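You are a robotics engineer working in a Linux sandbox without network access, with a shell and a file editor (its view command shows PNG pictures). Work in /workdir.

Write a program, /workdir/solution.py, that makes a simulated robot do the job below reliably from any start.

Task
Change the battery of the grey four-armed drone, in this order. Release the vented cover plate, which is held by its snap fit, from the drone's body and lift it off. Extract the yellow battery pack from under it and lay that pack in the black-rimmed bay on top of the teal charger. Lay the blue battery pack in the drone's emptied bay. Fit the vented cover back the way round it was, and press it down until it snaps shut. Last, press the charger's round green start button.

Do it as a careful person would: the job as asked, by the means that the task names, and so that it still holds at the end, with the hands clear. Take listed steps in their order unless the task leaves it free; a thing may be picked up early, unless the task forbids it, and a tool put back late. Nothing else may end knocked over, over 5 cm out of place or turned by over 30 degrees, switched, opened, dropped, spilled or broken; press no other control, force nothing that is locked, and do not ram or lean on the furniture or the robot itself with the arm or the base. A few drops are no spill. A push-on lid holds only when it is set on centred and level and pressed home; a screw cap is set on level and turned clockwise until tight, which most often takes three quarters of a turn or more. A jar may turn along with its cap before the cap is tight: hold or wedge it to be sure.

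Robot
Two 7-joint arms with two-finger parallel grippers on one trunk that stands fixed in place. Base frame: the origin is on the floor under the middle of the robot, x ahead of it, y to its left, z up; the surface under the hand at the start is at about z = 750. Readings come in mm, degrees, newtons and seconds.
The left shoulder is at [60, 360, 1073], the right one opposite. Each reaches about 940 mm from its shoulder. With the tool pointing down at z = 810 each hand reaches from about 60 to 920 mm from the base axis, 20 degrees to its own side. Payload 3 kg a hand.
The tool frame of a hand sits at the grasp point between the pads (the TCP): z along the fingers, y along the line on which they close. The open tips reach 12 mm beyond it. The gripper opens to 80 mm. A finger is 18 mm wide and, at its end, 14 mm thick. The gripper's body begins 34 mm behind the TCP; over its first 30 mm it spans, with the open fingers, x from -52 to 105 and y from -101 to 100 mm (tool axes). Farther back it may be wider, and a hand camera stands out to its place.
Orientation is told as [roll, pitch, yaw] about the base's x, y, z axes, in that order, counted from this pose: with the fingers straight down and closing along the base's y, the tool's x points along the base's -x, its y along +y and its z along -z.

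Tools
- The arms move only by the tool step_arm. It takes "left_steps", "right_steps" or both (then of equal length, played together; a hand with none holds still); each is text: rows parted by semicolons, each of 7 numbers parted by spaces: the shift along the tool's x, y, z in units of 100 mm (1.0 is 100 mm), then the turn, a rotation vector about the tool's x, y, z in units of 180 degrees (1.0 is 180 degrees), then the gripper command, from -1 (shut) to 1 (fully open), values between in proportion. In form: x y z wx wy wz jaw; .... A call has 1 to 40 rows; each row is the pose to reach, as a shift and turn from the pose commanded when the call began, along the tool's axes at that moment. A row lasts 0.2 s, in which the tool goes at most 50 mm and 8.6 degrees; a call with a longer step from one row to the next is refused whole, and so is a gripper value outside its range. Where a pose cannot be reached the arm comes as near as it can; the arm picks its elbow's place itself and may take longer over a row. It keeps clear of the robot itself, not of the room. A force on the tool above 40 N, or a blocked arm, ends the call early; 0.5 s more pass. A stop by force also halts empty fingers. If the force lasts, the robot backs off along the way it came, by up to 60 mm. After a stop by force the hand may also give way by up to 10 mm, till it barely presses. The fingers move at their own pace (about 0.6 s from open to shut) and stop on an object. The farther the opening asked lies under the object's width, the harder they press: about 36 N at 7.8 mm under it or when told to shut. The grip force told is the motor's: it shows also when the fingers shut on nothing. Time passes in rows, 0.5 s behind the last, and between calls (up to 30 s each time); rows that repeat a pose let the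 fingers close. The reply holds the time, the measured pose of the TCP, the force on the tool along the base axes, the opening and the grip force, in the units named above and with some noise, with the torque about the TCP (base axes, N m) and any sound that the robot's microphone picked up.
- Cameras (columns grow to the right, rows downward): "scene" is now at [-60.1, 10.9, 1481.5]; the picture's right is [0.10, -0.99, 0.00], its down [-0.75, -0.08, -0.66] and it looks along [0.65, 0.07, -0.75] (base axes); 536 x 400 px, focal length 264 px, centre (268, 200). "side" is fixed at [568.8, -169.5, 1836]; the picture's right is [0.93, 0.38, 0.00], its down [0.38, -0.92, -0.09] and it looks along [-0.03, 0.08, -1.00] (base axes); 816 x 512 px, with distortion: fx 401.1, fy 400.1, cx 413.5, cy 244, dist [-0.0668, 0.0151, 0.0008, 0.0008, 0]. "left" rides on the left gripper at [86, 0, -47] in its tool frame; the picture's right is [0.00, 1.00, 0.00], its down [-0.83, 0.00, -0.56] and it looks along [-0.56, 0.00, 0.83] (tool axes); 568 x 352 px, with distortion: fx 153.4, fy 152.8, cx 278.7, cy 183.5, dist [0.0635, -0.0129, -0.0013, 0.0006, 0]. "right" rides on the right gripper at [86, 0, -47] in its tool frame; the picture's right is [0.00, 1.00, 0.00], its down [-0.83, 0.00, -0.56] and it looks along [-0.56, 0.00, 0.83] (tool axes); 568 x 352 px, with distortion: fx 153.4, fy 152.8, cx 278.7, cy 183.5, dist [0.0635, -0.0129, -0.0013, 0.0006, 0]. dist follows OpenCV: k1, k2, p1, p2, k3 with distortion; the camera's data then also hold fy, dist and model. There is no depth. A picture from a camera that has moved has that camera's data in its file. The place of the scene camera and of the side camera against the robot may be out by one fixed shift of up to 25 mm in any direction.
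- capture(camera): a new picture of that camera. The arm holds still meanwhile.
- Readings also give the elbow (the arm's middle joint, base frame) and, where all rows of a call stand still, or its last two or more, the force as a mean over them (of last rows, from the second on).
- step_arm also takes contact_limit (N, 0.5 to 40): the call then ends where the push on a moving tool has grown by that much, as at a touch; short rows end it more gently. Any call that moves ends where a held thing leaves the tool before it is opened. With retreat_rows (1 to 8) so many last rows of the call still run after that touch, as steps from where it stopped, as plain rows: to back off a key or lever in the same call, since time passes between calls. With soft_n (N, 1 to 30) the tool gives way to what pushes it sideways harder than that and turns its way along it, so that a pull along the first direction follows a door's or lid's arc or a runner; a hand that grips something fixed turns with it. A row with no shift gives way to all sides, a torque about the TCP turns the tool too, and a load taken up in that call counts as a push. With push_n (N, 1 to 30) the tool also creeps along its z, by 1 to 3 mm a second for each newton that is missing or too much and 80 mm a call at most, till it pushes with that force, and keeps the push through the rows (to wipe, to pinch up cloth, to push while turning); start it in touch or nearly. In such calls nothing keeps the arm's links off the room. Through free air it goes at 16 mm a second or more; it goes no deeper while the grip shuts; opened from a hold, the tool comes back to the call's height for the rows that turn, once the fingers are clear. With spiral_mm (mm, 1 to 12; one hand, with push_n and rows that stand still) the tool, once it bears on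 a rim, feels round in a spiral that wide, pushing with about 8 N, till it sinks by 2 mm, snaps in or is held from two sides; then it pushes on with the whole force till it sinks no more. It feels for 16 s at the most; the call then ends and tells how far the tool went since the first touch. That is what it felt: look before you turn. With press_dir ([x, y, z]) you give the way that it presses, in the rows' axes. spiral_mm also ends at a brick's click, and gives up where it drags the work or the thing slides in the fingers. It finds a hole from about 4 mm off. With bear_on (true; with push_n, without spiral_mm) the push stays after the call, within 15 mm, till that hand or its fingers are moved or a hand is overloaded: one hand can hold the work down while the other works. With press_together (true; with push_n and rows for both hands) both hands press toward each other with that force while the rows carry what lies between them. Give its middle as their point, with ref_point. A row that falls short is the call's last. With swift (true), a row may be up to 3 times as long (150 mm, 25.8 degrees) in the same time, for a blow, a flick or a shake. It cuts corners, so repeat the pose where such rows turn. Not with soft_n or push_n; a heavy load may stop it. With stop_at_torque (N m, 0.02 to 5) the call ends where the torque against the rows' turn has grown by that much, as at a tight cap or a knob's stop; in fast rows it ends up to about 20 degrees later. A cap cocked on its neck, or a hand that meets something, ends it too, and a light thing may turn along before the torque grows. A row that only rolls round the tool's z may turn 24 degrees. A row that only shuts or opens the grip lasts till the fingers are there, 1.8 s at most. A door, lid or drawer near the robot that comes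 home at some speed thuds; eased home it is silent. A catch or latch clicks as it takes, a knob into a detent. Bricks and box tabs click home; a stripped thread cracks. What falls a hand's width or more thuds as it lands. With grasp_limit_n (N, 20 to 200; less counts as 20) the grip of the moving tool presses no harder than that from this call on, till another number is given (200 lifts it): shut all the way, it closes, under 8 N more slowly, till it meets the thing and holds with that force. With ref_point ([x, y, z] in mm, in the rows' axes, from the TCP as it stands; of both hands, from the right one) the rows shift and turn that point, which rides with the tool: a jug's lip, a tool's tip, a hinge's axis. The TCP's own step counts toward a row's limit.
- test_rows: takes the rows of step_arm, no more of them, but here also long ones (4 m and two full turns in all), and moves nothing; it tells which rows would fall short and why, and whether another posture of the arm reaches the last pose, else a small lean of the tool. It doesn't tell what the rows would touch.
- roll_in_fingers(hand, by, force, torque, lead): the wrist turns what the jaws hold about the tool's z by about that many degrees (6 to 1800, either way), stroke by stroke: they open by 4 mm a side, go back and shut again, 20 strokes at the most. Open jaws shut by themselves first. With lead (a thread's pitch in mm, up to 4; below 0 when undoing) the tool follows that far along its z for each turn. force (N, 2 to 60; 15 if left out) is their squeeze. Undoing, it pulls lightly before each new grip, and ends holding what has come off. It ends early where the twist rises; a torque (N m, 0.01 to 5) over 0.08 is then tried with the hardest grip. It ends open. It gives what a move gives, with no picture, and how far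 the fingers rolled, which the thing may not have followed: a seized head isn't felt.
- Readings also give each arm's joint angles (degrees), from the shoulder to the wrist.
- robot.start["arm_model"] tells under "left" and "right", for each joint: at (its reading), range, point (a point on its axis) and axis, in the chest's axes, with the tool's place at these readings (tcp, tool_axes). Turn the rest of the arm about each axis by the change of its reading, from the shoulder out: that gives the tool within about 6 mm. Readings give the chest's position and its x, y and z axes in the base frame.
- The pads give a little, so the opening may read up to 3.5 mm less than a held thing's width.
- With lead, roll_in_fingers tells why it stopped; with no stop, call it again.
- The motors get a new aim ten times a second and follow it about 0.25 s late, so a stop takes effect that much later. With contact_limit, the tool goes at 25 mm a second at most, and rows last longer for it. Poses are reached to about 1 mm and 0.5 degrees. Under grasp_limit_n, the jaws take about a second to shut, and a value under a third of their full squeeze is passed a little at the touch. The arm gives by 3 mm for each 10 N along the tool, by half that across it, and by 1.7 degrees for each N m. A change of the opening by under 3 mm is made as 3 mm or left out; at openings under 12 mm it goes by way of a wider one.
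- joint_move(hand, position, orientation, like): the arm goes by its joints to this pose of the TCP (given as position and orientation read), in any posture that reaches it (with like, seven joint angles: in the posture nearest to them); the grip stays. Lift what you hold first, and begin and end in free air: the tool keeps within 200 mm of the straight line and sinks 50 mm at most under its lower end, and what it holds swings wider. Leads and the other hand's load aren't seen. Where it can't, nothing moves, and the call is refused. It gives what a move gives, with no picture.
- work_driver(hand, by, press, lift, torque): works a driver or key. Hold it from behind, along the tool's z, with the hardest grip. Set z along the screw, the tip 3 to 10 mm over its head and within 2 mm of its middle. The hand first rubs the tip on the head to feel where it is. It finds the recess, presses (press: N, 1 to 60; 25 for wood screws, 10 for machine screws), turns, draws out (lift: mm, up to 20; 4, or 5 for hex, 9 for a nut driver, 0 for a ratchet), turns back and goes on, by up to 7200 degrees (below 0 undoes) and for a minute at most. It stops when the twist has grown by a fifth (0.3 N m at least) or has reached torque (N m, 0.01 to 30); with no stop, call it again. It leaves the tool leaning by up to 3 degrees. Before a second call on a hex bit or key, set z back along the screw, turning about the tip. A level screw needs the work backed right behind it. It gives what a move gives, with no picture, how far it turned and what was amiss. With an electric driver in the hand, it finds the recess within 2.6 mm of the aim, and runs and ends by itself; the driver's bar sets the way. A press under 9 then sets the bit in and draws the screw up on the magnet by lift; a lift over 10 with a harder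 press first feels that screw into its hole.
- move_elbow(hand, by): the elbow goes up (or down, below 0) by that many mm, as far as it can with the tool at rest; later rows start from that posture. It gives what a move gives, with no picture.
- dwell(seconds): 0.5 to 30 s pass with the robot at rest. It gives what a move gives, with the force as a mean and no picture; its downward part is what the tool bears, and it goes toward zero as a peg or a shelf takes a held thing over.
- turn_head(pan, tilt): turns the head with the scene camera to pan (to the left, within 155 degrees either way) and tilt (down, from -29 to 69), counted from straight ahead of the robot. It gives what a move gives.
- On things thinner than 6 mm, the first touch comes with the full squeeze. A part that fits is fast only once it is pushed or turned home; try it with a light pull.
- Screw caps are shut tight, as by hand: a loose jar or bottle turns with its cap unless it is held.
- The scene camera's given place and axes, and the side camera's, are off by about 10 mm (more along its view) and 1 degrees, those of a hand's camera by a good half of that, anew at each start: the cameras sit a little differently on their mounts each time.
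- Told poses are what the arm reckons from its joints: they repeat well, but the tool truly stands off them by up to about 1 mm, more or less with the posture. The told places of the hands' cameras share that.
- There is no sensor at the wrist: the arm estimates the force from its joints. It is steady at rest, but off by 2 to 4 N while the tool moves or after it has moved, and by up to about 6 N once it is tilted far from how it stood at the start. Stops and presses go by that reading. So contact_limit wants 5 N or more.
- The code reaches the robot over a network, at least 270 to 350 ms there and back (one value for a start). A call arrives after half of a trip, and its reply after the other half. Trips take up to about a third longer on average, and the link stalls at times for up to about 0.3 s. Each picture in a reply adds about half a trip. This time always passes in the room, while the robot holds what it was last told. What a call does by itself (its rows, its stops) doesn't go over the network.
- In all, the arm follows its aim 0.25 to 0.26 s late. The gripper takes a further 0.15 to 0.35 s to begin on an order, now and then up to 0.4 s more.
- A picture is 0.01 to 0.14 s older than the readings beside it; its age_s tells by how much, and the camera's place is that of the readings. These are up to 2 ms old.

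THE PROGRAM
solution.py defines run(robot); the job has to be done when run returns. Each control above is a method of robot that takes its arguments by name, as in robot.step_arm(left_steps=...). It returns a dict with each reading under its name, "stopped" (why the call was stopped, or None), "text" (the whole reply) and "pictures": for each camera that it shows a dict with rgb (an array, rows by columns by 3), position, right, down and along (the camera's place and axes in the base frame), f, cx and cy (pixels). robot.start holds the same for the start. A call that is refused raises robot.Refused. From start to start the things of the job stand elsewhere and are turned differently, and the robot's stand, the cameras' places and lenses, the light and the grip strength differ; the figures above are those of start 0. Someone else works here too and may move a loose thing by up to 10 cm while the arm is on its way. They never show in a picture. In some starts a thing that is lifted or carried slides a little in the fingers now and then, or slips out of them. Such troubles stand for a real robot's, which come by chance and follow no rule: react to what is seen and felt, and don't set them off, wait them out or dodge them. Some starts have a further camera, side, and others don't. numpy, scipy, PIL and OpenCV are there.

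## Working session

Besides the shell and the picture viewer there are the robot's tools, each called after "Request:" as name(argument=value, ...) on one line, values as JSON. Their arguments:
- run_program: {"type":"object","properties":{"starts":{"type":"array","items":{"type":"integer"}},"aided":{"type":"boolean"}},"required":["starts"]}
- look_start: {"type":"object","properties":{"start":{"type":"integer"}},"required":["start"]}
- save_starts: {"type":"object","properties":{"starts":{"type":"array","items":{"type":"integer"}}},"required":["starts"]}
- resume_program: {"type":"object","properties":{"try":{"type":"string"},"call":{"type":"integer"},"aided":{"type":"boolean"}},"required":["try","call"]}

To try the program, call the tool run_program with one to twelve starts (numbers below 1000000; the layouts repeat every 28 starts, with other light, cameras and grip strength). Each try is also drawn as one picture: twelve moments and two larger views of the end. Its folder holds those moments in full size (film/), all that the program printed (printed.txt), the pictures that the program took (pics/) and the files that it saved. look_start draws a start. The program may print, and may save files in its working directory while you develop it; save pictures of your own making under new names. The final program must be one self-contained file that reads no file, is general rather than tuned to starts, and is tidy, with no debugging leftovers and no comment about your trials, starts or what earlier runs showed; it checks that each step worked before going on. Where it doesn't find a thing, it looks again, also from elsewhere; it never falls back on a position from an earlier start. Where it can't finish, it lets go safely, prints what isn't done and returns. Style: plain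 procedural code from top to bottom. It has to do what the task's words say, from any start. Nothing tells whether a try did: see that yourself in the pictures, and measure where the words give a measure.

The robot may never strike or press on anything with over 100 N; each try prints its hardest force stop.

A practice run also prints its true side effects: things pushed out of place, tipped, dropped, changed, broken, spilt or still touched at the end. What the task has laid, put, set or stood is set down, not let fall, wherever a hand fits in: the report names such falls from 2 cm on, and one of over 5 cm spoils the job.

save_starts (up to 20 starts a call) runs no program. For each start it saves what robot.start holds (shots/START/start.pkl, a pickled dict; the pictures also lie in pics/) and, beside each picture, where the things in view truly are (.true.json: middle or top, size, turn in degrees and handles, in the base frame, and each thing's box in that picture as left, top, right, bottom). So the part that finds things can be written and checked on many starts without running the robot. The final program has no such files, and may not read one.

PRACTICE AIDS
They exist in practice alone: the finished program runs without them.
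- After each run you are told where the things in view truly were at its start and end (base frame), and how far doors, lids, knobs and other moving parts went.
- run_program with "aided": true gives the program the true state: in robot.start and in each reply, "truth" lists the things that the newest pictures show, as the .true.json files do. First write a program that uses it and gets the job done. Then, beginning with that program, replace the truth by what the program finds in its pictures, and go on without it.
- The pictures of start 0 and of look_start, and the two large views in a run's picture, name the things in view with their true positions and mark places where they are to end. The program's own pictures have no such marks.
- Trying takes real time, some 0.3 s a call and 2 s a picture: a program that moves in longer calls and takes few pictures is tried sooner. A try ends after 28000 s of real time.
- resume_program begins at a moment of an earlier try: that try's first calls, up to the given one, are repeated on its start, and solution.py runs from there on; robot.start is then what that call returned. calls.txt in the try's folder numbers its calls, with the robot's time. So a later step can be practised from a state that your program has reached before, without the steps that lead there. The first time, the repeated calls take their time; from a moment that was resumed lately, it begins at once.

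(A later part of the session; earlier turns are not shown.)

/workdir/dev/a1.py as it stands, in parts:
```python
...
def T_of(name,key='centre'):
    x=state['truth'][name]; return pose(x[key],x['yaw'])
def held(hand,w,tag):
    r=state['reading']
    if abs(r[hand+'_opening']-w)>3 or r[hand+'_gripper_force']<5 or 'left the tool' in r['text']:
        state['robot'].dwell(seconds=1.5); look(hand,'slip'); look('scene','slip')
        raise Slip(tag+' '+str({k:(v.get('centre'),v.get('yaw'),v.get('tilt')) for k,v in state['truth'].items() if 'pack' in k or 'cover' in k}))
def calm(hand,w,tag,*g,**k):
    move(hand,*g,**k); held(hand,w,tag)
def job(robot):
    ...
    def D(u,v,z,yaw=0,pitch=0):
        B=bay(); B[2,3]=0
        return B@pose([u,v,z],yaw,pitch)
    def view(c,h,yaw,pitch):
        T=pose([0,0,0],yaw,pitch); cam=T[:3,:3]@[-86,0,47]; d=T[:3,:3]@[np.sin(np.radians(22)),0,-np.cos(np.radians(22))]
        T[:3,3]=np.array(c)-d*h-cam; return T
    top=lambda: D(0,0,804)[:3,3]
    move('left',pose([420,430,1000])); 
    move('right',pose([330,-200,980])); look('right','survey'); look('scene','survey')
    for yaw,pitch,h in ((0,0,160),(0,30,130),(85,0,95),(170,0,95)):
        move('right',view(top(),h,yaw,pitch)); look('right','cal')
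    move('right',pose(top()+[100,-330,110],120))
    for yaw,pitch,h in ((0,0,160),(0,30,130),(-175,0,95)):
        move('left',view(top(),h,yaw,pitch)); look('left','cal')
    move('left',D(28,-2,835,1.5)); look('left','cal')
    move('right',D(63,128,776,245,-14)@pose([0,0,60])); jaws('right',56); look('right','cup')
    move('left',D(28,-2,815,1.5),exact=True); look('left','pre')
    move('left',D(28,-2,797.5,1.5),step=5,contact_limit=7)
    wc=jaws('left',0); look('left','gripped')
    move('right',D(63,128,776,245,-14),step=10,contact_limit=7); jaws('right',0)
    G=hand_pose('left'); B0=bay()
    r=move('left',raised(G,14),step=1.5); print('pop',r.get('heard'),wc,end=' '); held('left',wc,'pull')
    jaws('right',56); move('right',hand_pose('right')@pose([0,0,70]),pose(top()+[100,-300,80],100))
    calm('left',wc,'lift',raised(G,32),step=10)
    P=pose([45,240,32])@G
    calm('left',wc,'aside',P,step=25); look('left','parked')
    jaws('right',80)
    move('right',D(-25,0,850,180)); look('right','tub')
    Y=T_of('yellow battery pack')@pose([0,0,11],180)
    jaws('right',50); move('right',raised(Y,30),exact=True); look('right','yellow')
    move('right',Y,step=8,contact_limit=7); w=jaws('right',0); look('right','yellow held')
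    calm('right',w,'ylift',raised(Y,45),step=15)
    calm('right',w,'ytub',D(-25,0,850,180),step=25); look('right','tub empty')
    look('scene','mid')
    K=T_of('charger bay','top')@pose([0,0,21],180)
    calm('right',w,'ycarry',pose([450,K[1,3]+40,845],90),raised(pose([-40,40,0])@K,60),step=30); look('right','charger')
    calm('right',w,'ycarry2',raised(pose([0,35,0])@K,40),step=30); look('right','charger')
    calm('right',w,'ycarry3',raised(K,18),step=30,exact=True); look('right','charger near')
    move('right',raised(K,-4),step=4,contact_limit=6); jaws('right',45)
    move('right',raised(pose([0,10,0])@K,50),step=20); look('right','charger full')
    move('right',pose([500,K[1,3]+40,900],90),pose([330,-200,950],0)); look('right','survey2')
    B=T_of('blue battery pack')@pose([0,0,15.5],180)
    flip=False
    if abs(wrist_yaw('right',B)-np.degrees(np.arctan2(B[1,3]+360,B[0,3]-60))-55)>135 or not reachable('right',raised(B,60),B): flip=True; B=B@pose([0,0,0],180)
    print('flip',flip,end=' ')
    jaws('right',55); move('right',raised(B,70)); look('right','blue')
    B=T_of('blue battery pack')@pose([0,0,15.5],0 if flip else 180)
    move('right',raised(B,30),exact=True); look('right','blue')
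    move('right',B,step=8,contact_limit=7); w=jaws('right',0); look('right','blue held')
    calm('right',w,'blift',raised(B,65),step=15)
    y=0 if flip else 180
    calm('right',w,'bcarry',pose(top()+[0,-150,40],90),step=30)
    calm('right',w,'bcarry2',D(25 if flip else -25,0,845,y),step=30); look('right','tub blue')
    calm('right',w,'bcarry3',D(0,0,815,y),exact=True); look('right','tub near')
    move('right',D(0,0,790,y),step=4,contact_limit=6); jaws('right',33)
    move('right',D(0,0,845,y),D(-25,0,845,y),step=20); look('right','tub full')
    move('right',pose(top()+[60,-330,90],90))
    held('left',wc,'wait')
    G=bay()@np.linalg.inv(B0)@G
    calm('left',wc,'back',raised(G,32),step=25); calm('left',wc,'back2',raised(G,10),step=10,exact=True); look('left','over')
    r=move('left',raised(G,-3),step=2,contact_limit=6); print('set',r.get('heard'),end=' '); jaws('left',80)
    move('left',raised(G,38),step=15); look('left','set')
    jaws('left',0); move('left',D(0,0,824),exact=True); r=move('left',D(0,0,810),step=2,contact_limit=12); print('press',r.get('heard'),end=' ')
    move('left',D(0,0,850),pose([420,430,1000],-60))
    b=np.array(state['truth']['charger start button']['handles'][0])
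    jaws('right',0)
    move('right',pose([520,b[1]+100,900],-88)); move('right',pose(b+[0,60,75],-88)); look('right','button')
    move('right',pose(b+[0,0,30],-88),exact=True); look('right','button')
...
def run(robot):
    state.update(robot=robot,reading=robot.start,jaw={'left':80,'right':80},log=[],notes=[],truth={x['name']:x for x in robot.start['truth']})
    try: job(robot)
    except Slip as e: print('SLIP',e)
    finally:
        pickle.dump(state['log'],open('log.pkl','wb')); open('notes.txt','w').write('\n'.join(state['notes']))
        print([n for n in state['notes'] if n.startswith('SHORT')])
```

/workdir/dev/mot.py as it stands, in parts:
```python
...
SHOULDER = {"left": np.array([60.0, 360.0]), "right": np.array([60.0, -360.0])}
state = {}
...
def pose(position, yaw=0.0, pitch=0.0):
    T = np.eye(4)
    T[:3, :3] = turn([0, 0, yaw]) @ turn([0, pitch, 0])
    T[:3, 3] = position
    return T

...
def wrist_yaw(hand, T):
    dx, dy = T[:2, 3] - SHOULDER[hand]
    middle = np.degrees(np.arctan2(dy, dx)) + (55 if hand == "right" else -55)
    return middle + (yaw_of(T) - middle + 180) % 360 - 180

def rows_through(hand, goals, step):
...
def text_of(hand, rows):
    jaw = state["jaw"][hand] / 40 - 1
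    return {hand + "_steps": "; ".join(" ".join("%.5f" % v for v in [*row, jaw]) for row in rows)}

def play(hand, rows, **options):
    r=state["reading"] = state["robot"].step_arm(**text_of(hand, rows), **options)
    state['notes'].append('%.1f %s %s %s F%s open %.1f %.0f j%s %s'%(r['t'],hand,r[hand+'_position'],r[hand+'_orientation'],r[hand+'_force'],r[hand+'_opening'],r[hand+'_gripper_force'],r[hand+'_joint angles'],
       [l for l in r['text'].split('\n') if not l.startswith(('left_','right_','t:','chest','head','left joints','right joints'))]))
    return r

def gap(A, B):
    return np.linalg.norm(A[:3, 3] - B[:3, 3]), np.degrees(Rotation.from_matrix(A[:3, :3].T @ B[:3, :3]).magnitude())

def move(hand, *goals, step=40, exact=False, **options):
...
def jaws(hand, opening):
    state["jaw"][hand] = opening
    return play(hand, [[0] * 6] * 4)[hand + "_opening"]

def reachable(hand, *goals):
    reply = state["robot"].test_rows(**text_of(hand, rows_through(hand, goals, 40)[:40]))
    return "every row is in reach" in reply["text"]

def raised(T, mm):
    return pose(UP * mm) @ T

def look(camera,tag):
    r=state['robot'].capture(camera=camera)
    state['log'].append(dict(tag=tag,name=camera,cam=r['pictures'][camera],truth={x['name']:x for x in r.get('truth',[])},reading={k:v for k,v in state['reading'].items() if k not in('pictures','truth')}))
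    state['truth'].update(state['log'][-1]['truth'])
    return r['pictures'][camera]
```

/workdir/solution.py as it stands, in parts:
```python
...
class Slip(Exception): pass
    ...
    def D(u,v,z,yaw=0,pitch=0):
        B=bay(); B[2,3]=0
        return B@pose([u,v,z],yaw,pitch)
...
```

View /workdir/v/a.png

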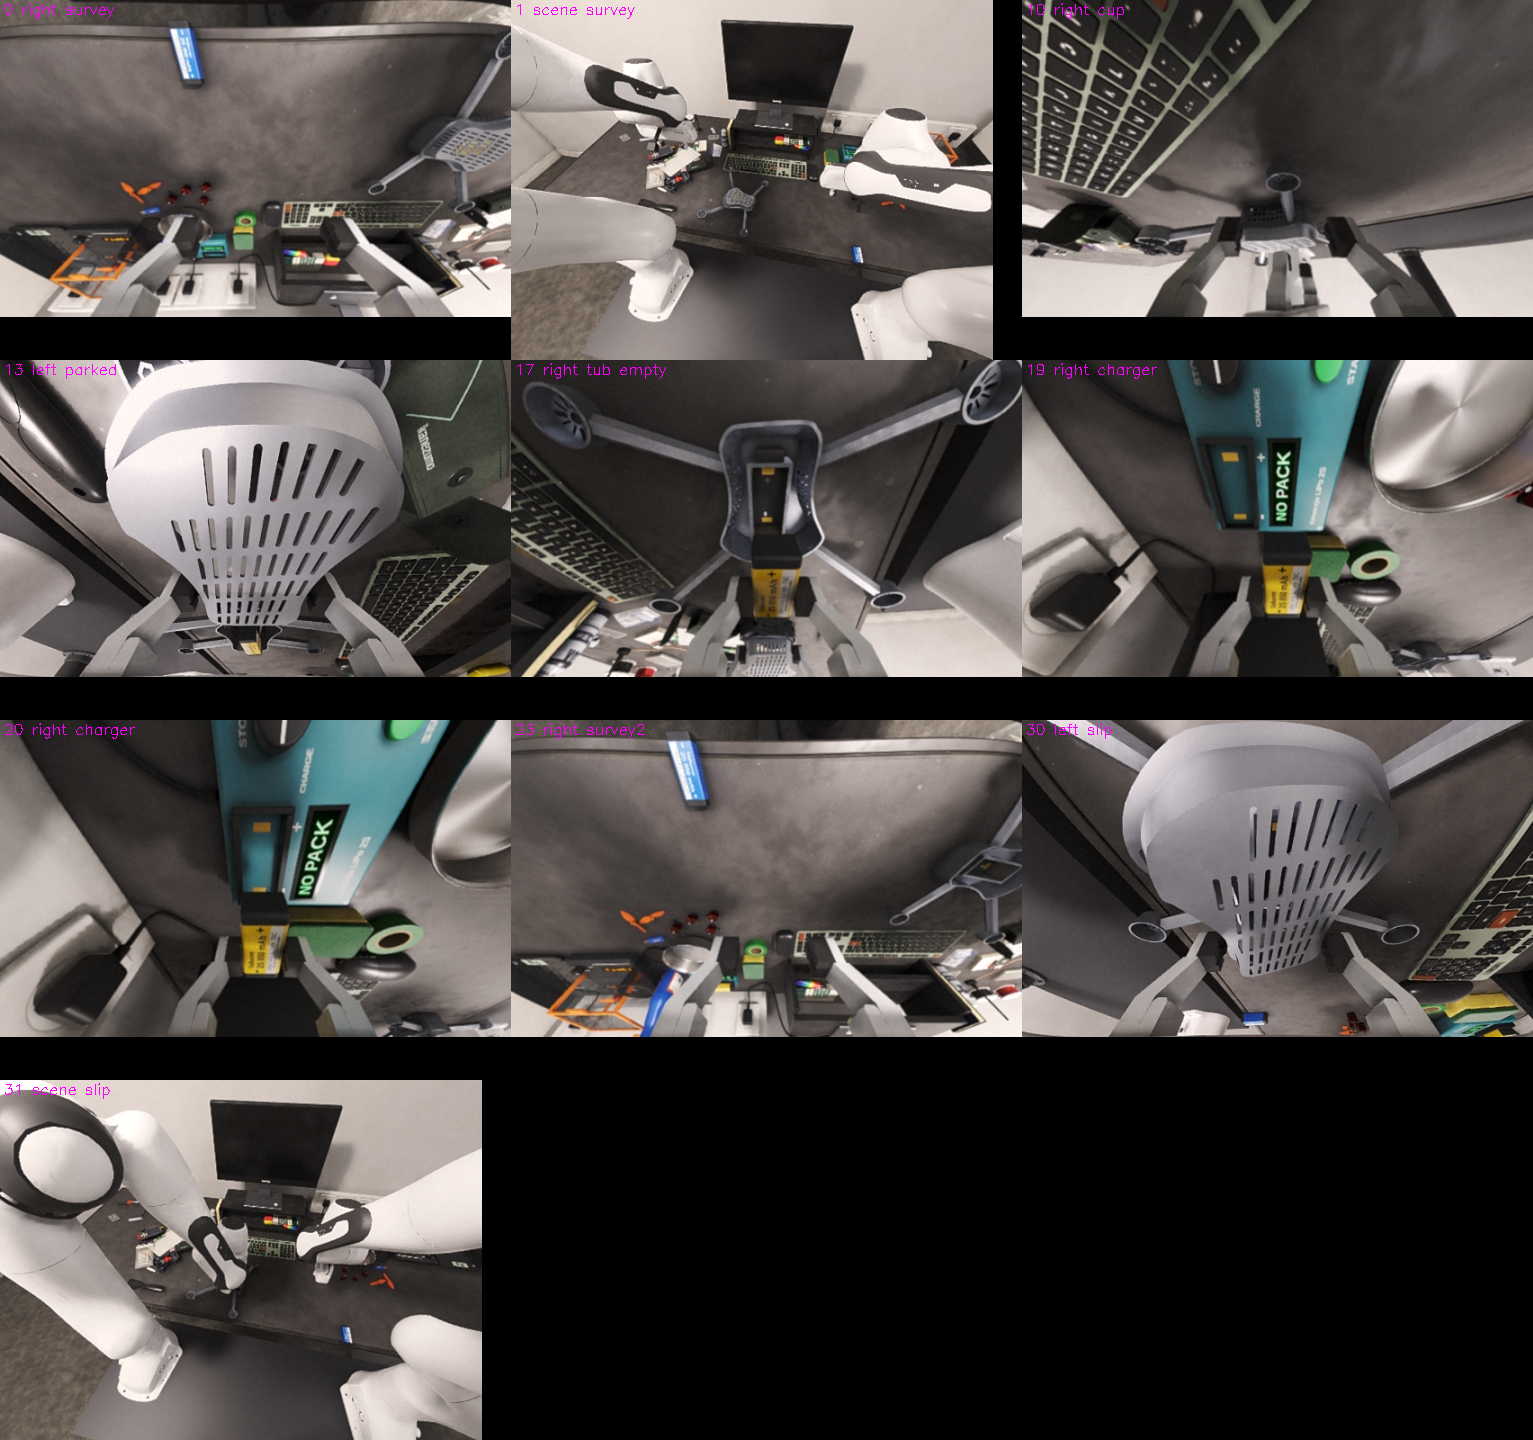

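```bash
cd /workdir; cat > dev/a2.py <<'E'
def jm(hand,T,like=None):
    e=Rotation.from_matrix(T[:3,:3]).as_euler('xyz',degrees=True)
    try:
        r=state['robot'].joint_move(hand=hand,position=list(map(float,T[:3,3])),orientation=list(map(float,e)),**({'like':like} if like else {}))
        state['reading']=r; print('jm',r['t'],r[hand+'_position'],r[hand+'_joint angles'],r['stopped'])
    except state['robot'].Refused as x: print('refused',x)
def test(hand,*g):
    print('test',state["robot"].test_rows(**text_of(hand, rows_through(hand, g, 40)[:40]))['text'][:260])
def run(robot):
    state.update(robot=robot,reading=robot.start,jaw={'left':0,'right':55},log=[],notes=[],truth={})
    try:
        move('right',pose([500,-300,900],90),pose([420,-250,830],182))
        B=pose([232,-300,771.5],182)
        test('right',raised(B,50),B)
        test('right',pose([420,-250,800],182),raised(B,25),B)
        test('right',pose([420,-250,800],2),pose([232,-300,800],2))
        test('right',pose([232,-300,830],182,-25),pose([232,-300,775],182,-25))
        move('right',pose([450,-250,880],182))
        jm('right',raised(B,55)); look('right','b')
        test('right',B); move('right',B,step=8,contact_limit=7); print(jaws('right',0))
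        move('right',raised(B,40))
        test('right',pose([380,-100,815],78),pose([362,168,845],78))
        move('right',pose([380,-100,815],78)); move('right',pose([362,168,845],78))
        move('right',pose([420,-100,815],78),pose([420,-100,772],78)); jaws('right',80); move('right',pose([420,-100,850],78))
        look('right','x'); move('right',pose([362,168,845],78))
        for u in (8,14,20):
          for z in (797,791):
            look('right','x'); x=state['truth']['drone battery bay']; D=pose([*x['top'][:2],0],x['yaw'])
            move('right',D@pose([u,-2,z],181.5),step=10,contact_limit=7); print(u,z,state['reading']['right_position'][2],jaws('right',0)); jaws('right',80)
            move('right',D@pose([u,-2,810],181.5))
    finally:
        open('notes.txt','w').write('\n'.join(state['notes']))
E
cat dev/mot.py dev/a2.py > solution.py
```

```text
(no output)
```

Request:
resume_program(try="runs/013_start3", call=66, aided=true)

```text
start 3: the program ran to its end; ended at 181 s after 50 calls; force stops 0; side effects: drone frame/cap is still touched; picture: runs/014_start3/film.png
truly, at the start (base frame, mm): drone frame middle [365.0, 187.0, 780.0], turned -90.0 degrees; yellow battery pack middle [365.0, 169.0, 790.0], turned -90.0 degrees; charger bay top [812.0, -344.0, 780.0], turned -90.0 degrees; blue battery pack middle [232.0, -300.0, 760.0], turned 2.0 degrees; drone battery bay top [365.0, 169.0, 753.0], turned -102.0 degrees; charger start button middle [746.0, -420.0, 782.0], slid to -0.0 (shut 0.0, open 2.0); right alt key middle [567.0, 98.0, 755.0], slid to -0.0 (shut 0.0, open 1.0); comma key middle [584.0, 122.0, 756.0], slid to -0.0 (shut 0.0, open 1.0); dot key middle [585.0, 104.0, 756.0], slid to -0.0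 (shut 0.0, open 1.0); letter m key middle [584.0, 140.0, 756.0], slid to -0.0 (shut 0.0, open 1.0); menu key middle [568.0, 73.0, 755.0], slid to -0.0 (shut 0.0, open 1.0); space key middle [565.0, 167.0, 755.0], slid to -0.0 (shut 0.0, open 1.0); slash key middle [586.0, 85.0, 756.0], slid to -0.0 (shut 0.0, open 1.0); letter n key middle [583.0, 159.0, 756.0], slid to -0.0 (shut 0.0, open 1.0); letter l key middle [603.0, 113.0, 757.0], slid to -0.0 (shut 0.0, open 1.0); letter k key middle [602.0, 132.0, 757.0], slid to -0.0 (shut 0.0, open 1.0)
truly, at the end (base frame, mm): drone frame middle [362.0, 186.0, 780.0], turned -89.0 degrees; yellow battery pack middle [812.0, -344.0, 790.0], turned -90.0 degrees; charger bay top [812.0, -344.0, 780.0], turned -90.0 degrees; blue battery pack middle [296.0, -235.0, 760.0], turned 2.0 degrees; drone battery bay top [362.0, 168.0, 753.0], turned -102.0 degrees; charger start button middle [746.0, -420.0, 782.0], slid to -0.0 (shut 0.0, open 2.0); vented cover middle [413.0, 410.0, 828.0], turned -91.0 degrees; spare drone shell middle [422.0, 489.0, 765.0], turned -90.0 degrees; red printed clip middle [430.0, 485.0, 763.0], turned -90.0 degrees; grey printed clip middle [414.0, 503.0, 762.0], turned -90.0 degrees; printed socket block middle [398.0, 515.0, 767.0], turned -90.0 degrees; nylon belt pouch middle [526.0, 435.0, 766.0], turned -56.0 degrees; pouch flap middle [568.0, 372.0, 769.0], turned to -0.0 degrees (shut 93.0, open 0.0); small screwdriver middle [366.0, 526.0, 754.0], turned -103.0 degrees; jumper wire bag middle [517.0, 503.0, 751.0], turned -90.0 degrees; plastic spatula middle [278.0, 522.0, 761.0], turned 91.0 degrees
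truly, parts that move: charger start button slides from 0 (shut) to 2 (open) mm: -0 at the start, -0 to -0 on the way, -0 at the end; right alt key slides from 0 (shut) to 1 (open) mm: -0 at the start, -0 to -0 on the way, -0 at the end; comma key slides from 0 (shut) to 1 (open) mm: -0 at the start, -0 to -0 on the way, -0 at the end; dot key slides from 0 (shut) to 1 (open) mm: -0 at the start, -0 to -0 on the way, -0 at the end; letter m key slides from 0 (shut) to 1 (open) mm: -0 at the start, -0 to -0 on the way, -0 at the end; menu key slides from 0 (shut) to 1 (open) mm: -0 at the start, -0 to -0 on the way, -0 at the end; space key slides from 0 (shut) to 1 (open) mm: -0 at the start, -0 to -0 on the way, -0 at the end; slash key slides from 0 (shut) to 1 (open) mm: -0 at the start, -0 to -0 on the way, -0 at the end
test right hand would fall short: row 3, 4, 5, 6, 7 (row 3: joint 4, 7 at its end (1 is at the shoulder); short by 4.0 mm and 0.0 degrees; another posture of the arm reaches the last pose)
test right hand would fall short: row 5, 6, 7 (row 5: joint 4, 7 at its end (1 is at the shoulder); short by 34.0 mm and 0.0 degrees; another posture of the arm reaches the last pose)
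test right hand would fall short: row 25, 26, 27, 28, 29, 30 (row 25: joint 7 at its end (1 is at the shoulder); short by 0.0 mm and 83.0 degrees; no clear posture reaches the last pose from here; it does with the tool turned by [-15.0, -1.0, 0.0] degrees about the
test every row is in reach
jm 116.2 [232.2, -300.3, 826.6] [82.6, 4.7, -71.0, 164.6, -161.6, -14.3, -8.0] None
test every row is in reach
0.0
test right hand would fall short: row 15, 16, 17, 18, 19, 20, 21 (row 15: joint 6, 7 at its end (1 is at the shoulder); short by 30.0 mm and 1.0 degrees; another posture of the arm reaches the last pose)
8 797 813.9 0.0
8 791 810.5 0.0
14 797 807.6 0.0
14 791 804.5 0.0
20 797 801.7 0.0
20 791 799.5 0.0
```

```bash
cd /workdir; cat runs/014_start3/printed.txt | cut -c1-300; head -12 runs/014_start3/notes.txt | cut -c1-300
```

```text
test right hand would fall short: row 3, 4, 5, 6, 7 (row 3: joint 4, 7 at its end (1 is at the shoulder); short by 4.0 mm and 0.0 degrees; another posture of the arm reaches the last pose)
test right hand would fall short: row 5, 6, 7 (row 5: joint 4, 7 at its end (1 is at the shoulder); short by 34.0 mm and 0.0 degrees; another posture of the arm reaches the last pose)
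test right hand would fall short: row 25, 26, 27, 28, 29, 30 (row 25: joint 7 at its end (1 is at the shoulder); short by 0.0 mm and 83.0 degrees; no clear posture reaches the last pose from here; it does with the tool turned by [-15.0, -1.0, 0.0] degrees about the
test every row is in reach
jm 116.2 [232.2, -300.3, 826.6] [82.6, 4.7, -71.0, 164.6, -161.6, -14.3, -8.0] None
test every row is in reach
0.0
test right hand would fall short: row 15, 16, 17, 18, 19, 20, 21 (row 15: joint 6, 7 at its end (1 is at the shoulder); short by 30.0 mm and 1.0 degrees; another posture of the arm reaches the last pose)
8 797 813.9 0.0
8 791 810.5 0.0
14 797 807.6 0.0
14 791 804.5 0.0
20 797 801.7 0.0
20 791 799.5 0.0
108.2 right [419.6, -251.7, 828.9] [0.4, 0.3, -177.9] F[1.6, -1.5, 0.7] open 55.2 0 j[-60.1, 14.6, 67.9, 157.9, -41.5, 21.3, -135.7] []
110.5 right [450.6, -250.3, 879.3] [0.0, -0.2, -178.1] F[-2.0, -0.2, 0.2] open 55.2 0 j[-83.0, 16.1, 93.2, 153.6, -31.9, 31.5, -143.5] []
120.0 right [231.8, -300.1, 771.6] [0.3, -0.3, -178.0] F[0.4, -0.5, 0.8] open 55.2 0 j[4.3, 13.1, -4.0, 166.6, -136.0, -0.8, -45.6] []
122.4 right [231.9, -300.2, 771.4] [0.3, -0.3, -177.9] F[0.3, -0.7, 1.1] open 0.0 31 j[4.2, 13.2, -3.9, 166.6, -136.0, -0.8, -45.6] []
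124.2 right [232.0, -299.6, 811.8] [-0.4, -0.1, -178.1] F[-0.8, 0.1, 0.3] open 0.0 32 j[60.0, 7.1, -54.4, 166.0, -147.5, -11.7, -28.0] []
128.1 right [379.1, -99.7, 814.1] [-0.3, 0.0, 78.1] F[0.1, -0.7, -0.5] open 0.0 31 j[57.7, 31.6, -24.2, 120.0, -157.0, -32.7, 119.1] []
129.1 right [377.6, -91.1, 814.0] [-0.7, -0.1, 78.3] F[-0.2, -0.6, 1.2] open 0.0 31 j[59.1, 32.0, -24.6, 119.3, -156.7, -32.7, 119.9] ['right hand out of reach, approached as far as the arm can: row 1 (row 1: joint 6, 7 at its end (1 is at the shoulder); short by 30.0 mm and 1.0 degrees)']
SHORT 261.4 0.8
130.1 right [387.5, -94.7, 812.6] [-0.4, -0.6, 78.2] F[0.5, 0.1, 0.3] open 0.0 31 j[57.1, 32.6, -24.1, 118.4, -156.0, -33.0, 117.9] ['right hand out of reach, approached as far as the arm can: row 1 (row 1: joint 6, 7 at its end (1 is at the shoulder); short by 11.0 mm and 1.0 degrees)']
SHORT 52.3 0.7
132.5 right [387.5, -94.6, 812.8] [-0.5, -0.6, 78.2] F[0.2, 0.2, 0.4] open 80.0 0 j[57.1, 32.6, -24.1, 118.4, -156.0, -32.9, 117.9] []
133.5 right [390.1, -96.0, 815.9] [-0.9, -0.8, 78.3] F[-0.9, -0.1, 0.8] open 80.0 0 j[57.2, 32.1, -24.5, 118.5, -156.3, -32.8, 117.9] ['right hand out of reach, approached as far as the arm can: row 1 (row 1: joint 6, 7 at its end (1 is at the shoulder); short by 21.0 mm and 1.0 degrees)']
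```

```bash
cd /workdir; grep -n capture runs/013_start3/calls.txt | sed -n '10,13p'; cat > dev/a2.py <<'E'
def jm(hand,T,like=None):
    e=Rotation.from_matrix(T[:3,:3]).as_euler('xyz',degrees=True)
    try:
        r=state['robot'].joint_move(hand=hand,position=list(map(float,T[:3,3])),orientation=list(map(float,e)),**({'like':like} if like else {}))
        state['reading']=r; print('jm',r['t'],r[hand+'_position'],r[hand+'_joint angles'],r['stopped'])
    except state['robot'].Refused as x: print('refused',x)
def run(robot):
    state.update(robot=robot,reading=robot.start,jaw={'left':0,'right':80},log=[],notes=[],truth={})
    try:
        move('right',pose([500,-300,900],90),pose([362,168,845],78))
        for u,z in ((2,791),(8,791),(14,791),(20,791),(20,786),(20,797.5),(28,797.5)):
            look('right','x'); x=state['truth']['drone battery bay']; D=pose([*x['top'][:2],0],x['yaw'])
            move('right',D@pose([u,-2,810],181.5))
            move('right',D@pose([u,-2,z],181.5),step=10,contact_limit=7); print(u,z,state['reading']['right_position'][2],jaws('right',0),state['reading']['right_wrist_torque'],x['top'],x['yaw']); jaws('right',80)
            move('right',D@pose([u,-2,810],181.5))
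    finally:
        open('notes.txt','w').write('\n'.join(state['notes']))
E
cat dev/mot.py dev/a2.py > solution.py
```

```text
21:21 35.4 s capture
24:24 41.5 s capture
28:28 45.0 s capture
31:31 48.9 s capture
```

Request:
resume_program(try="runs/013_start3", call=66, aided=true)

```text
start 3: the program ran to its end; ended at 165 s after 43 calls; force stops 0; side effects: drone frame/cap is still touched; picture: runs/015_start3/film.png
truly, at the start (base frame, mm): drone frame middle [365.0, 187.0, 780.0], turned -90.0 degrees; yellow battery pack middle [365.0, 169.0, 790.0], turned -90.0 degrees; charger bay top [812.0, -344.0, 780.0], turned -90.0 degrees; blue battery pack middle [232.0, -300.0, 760.0], turned 2.0 degrees; drone battery bay top [365.0, 169.0, 753.0], turned -102.0 degrees; charger start button middle [746.0, -420.0, 782.0], slid to -0.0 (shut 0.0, open 2.0); right alt key middle [567.0, 98.0, 755.0], slid to -0.0 (shut 0.0, open 1.0); comma key middle [584.0, 122.0, 756.0], slid to -0.0 (shut 0.0, open 1.0); dot key middle [585.0, 104.0, 756.0], slid to -0.0 (shut 0.0, open 1.0); letter m key middle [584.0, 140.0, 756.0], slid to -0.0 (shut 0.0, open 1.0); menu key middle [568.0, 73.0, 755.0], slid to -0.0 (shut 0.0, open 1.0); space key middle [565.0, 167.0, 755.0], slid to -0.0 (shut 0.0, open 1.0); slash key middle [586.0, 85.0, 756.0], slid to -0.0 (shut 0.0, open 1.0); letter n key middle [583.0, 159.0, 756.0], slid to -0.0 (shut 0.0, open 1.0); letter l key middle [603.0, 113.0, 757.0], slid to -0.0 (shut 0.0, open 1.0); letter k key middle [602.0, 132.0, 757.0], slid to -0.0 (shut 0.0, open 1.0)
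truly, at the end (base frame, mm): drone frame middle [395.0, 196.0, 780.0], turned -96.0 degrees; yellow battery pack middle [812.0, -344.0, 790.0], turned -90.0 degrees; charger bay top [812.0, -344.0, 780.0], turned -90.0 degrees; blue battery pack middle [232.0, -300.0, 760.0], turned 2.0 degrees; drone battery bay top [393.0, 178.0, 753.0], turned -108.0 degrees; charger start button middle [746.0, -420.0, 782.0], slid to -0.0 (shut 0.0, open 2.0); vented cover middle [413.0, 410.0, 828.0], turned -91.0 degrees; spare drone shell middle [422.0, 489.0, 765.0], turned -90.0 degrees; red printed clip middle [430.0, 485.0, 763.0], turned -90.0 degrees; grey printed clip middle [414.0, 503.0, 762.0], turned -90.0 degrees; printed socket block middle [398.0, 515.0, 767.0], turned -90.0 degrees; nylon belt pouch middle [526.0, 435.0, 766.0], turned -56.0 degrees; pouch flap middle [568.0, 372.0, 769.0], turned to -0.0 degrees (shut 93.0, open 0.0); plastic spatula middle [278.0, 522.0, 761.0], turned 91.0 degrees; space key middle [565.0, 167.0, 755.0], slid to -0.0 (shut 0.0, open 1.0); right alt key middle [567.0, 98.0, 755.0], slid to -0.0 (shut 0.0, open 1.0)
truly, parts that move: charger start button slides from 0 (shut) to 2 (open) mm: -0 at the start, -0 to -0 on the way, -0 at the end; right alt key slides from 0 (shut) to 1 (open) mm: -0 at the start, -0 to -0 on the way, -0 at the end; comma key slides from 0 (shut) to 1 (open) mm: -0 at the start, -0 to -0 on the way, -0 at the end; dot key slides from 0 (shut) to 1 (open) mm: -0 at the start, -0 to -0 on the way, -0 at the end; letter m key slides from 0 (shut) to 1 (open) mm: -0 at the start, -0 to -0 on the way, -0 at the end; menu key slides from 0 (shut) to 1 (open) mm: -0 at the start, -0 to -0 on the way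, -0 at the end; space key slides from 0 (shut) to 1 (open) mm: -0 at the start, -0 to -0 on the way, -0 at the end; slash key slides from 0 (shut) to 1 (open) mm: -0 at the start, -0 to -0 on the way, -0 at the end
2 791 799.0 0.0 [0.1, 0.11, 0.18] [362.0, 168.0, 753.0] -102.0
8 791 798.6 0.0 [-0.07, 0.1, 0.1] [362.0, 168.0, 753.0] -102.0
14 791 791.6 71.0 [-0.24, 0.08, 0.12] [397.0, 171.0, 753.0] -106.0
20 791 790.5 70.2 [-0.16, -0.1, 0.16] [398.0, 176.0, 753.0] -107.0
20 786 785.6 70.0 [-0.11, -0.15, 0.09] [397.0, 176.0, 753.0] -107.0
20 797.5 796.9 69.6 [-0.01, 0.07, 0.08] [396.0, 177.0, 753.0] -108.0
28 797.5 796.9 69.0 [0.24, 0.24, 0.11] [395.0, 178.0, 753.0] -108.0
```

```bash
cd /workdir; cat >> dev/mot.py <<'E'

def travel(hand, goal, step=40):
    joints = state["reading"][hand + "_joint angles"]
    if abs(joints[4]) < 110 and reachable(hand, goal):
        return move(hand, goal, step=step)
    dx, dy = goal[:2, 3] - SHOULDER[hand]
    bearing = np.degrees(np.arctan2(dy, dx))
    roll = (bearing - wrist_yaw(hand, goal)) * (1 if hand == "right" else -1)
    like = [float(v) for v in (bearing, 10, 0, 150, 0, 25, np.clip(roll, -200, 110))]
    angles = Rotation.from_matrix(goal[:3, :3]).as_euler("xyz", degrees=True)
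    r=state["reading"] = state["robot"].joint_move(hand=hand, position=goal[:3, 3].tolist(), orientation=angles.tolist(), like=like)
    state['notes'].append('JM %s %s'%(r[hand+'_position'],r[hand+'_joint angles']))
    return r
E
python3 - <<'E'
s=open('/workdir/dev/a1.py').read()
s=s.replace("if abs(r[hand+'_opening']-w)>3 or","if abs(r[hand+'_opening']-w)>20 or")
s=s.replace("move('right',pose([330,-200,980]))","move('right',pose([440,-220,960],0,18))")
s=s.replace("D(28,-2,835,1.5)","D(22,-2,835,1.5)").replace("D(28,-2,815,1.5)","D(22,-2,815,1.5)").replace("D(28,-2,797.5,1.5)","D(22,-2,793.5,1.5)")
s=s.replace("wc=jaws('left',0); look('left','gripped')","state['jaw']['left']=0; wc=play('left',[[0]*6]*7,grasp_limit_n=20)['left_opening']; look('left','gripped')")
s=s.replace("r=move('left',raised(G,14),step=1.5); print('pop',r.get('heard'),wc,end=' '); held('left',wc,'pull')",
"r=move('left',raised(G,20),step=1.5); print('pop',r.get('heard'),wc,end=' '); play('left',[[0]*6]*3,grasp_limit_n=200); look('left','popped'); print('tilt',state['truth']['drone frame']['tilt'],end=' '); held('left',wc,'pull')")
s=s.replace("raised(G,32)","raised(G,34)").replace("[45,240,32]","[45,240,34]").replace("raised(G,10)","raised(G,14)")
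a=s.index("    move('right',pose([500,K[1,3]+40,900],90)"); b=s.index("    move('right',B,step=8")
s=s[:a]+'''    move('right',pose([500,K[1,3]+40,900],90),pose([440,-220,930],0,18)); look('right','survey2')
    jaws('right',55)
    for _ in range(3):
        B=T_of('blue battery pack')@pose([0,0,11.5],180); flip=False
        if abs(wrist_yaw('right',B)-np.degrees(np.arctan2(B[1,3]+360,B[0,3]-60))-55)>135: flip=True; B=B@pose([0,0,0],180)
        travel('right',raised(B,60)); look('right','blue')
        if gap(B,T_of('blue battery pack')@pose([0,0,11.5],0 if flip else 180))[0]>2: print('moved',end=' '); continue
        move('right',raised(B,30),exact=True); look('right','blue')
        if gap(B,T_of('blue battery pack')@pose([0,0,11.5],0 if flip else 180))[0]<2: break
        print('moved2',end=' '); move('right',raised(B,60))
    print('flip',flip,end=' ')
'''+s[b:]
s=s.replace("calm('right',w,'bcarry',pose(top()+[0,-150,40],90),step=30)","travel('right',pose(top()+[0,-170,40],120),step=30); held('right',w,'bcarry')")
s=s.replace("move('right',D(0,0,790,y),step=4","move('right',D(0,0,788,y),step=4")
s=s.replace("def held(hand,w,tag):\n    r=state['reading']\n","def held(hand,w,tag):\n    r=state['reading']\n    if abs(r[hand+'_opening']-w)>1.5: print('[w',tag,r[hand+'_opening'],']',end=' ')\n")
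s=s.replace("print([n for n in state['notes'] if n.startswith('SHORT')])","print([n[:22] for n in state['notes'] if n.startswith(('SHORT','JM'))])")
open('/workdir/dev/a1.py','w').write(s)
E
cat dev/mot.py dev/a1.py > solution.py
```

```text
(no output)
```

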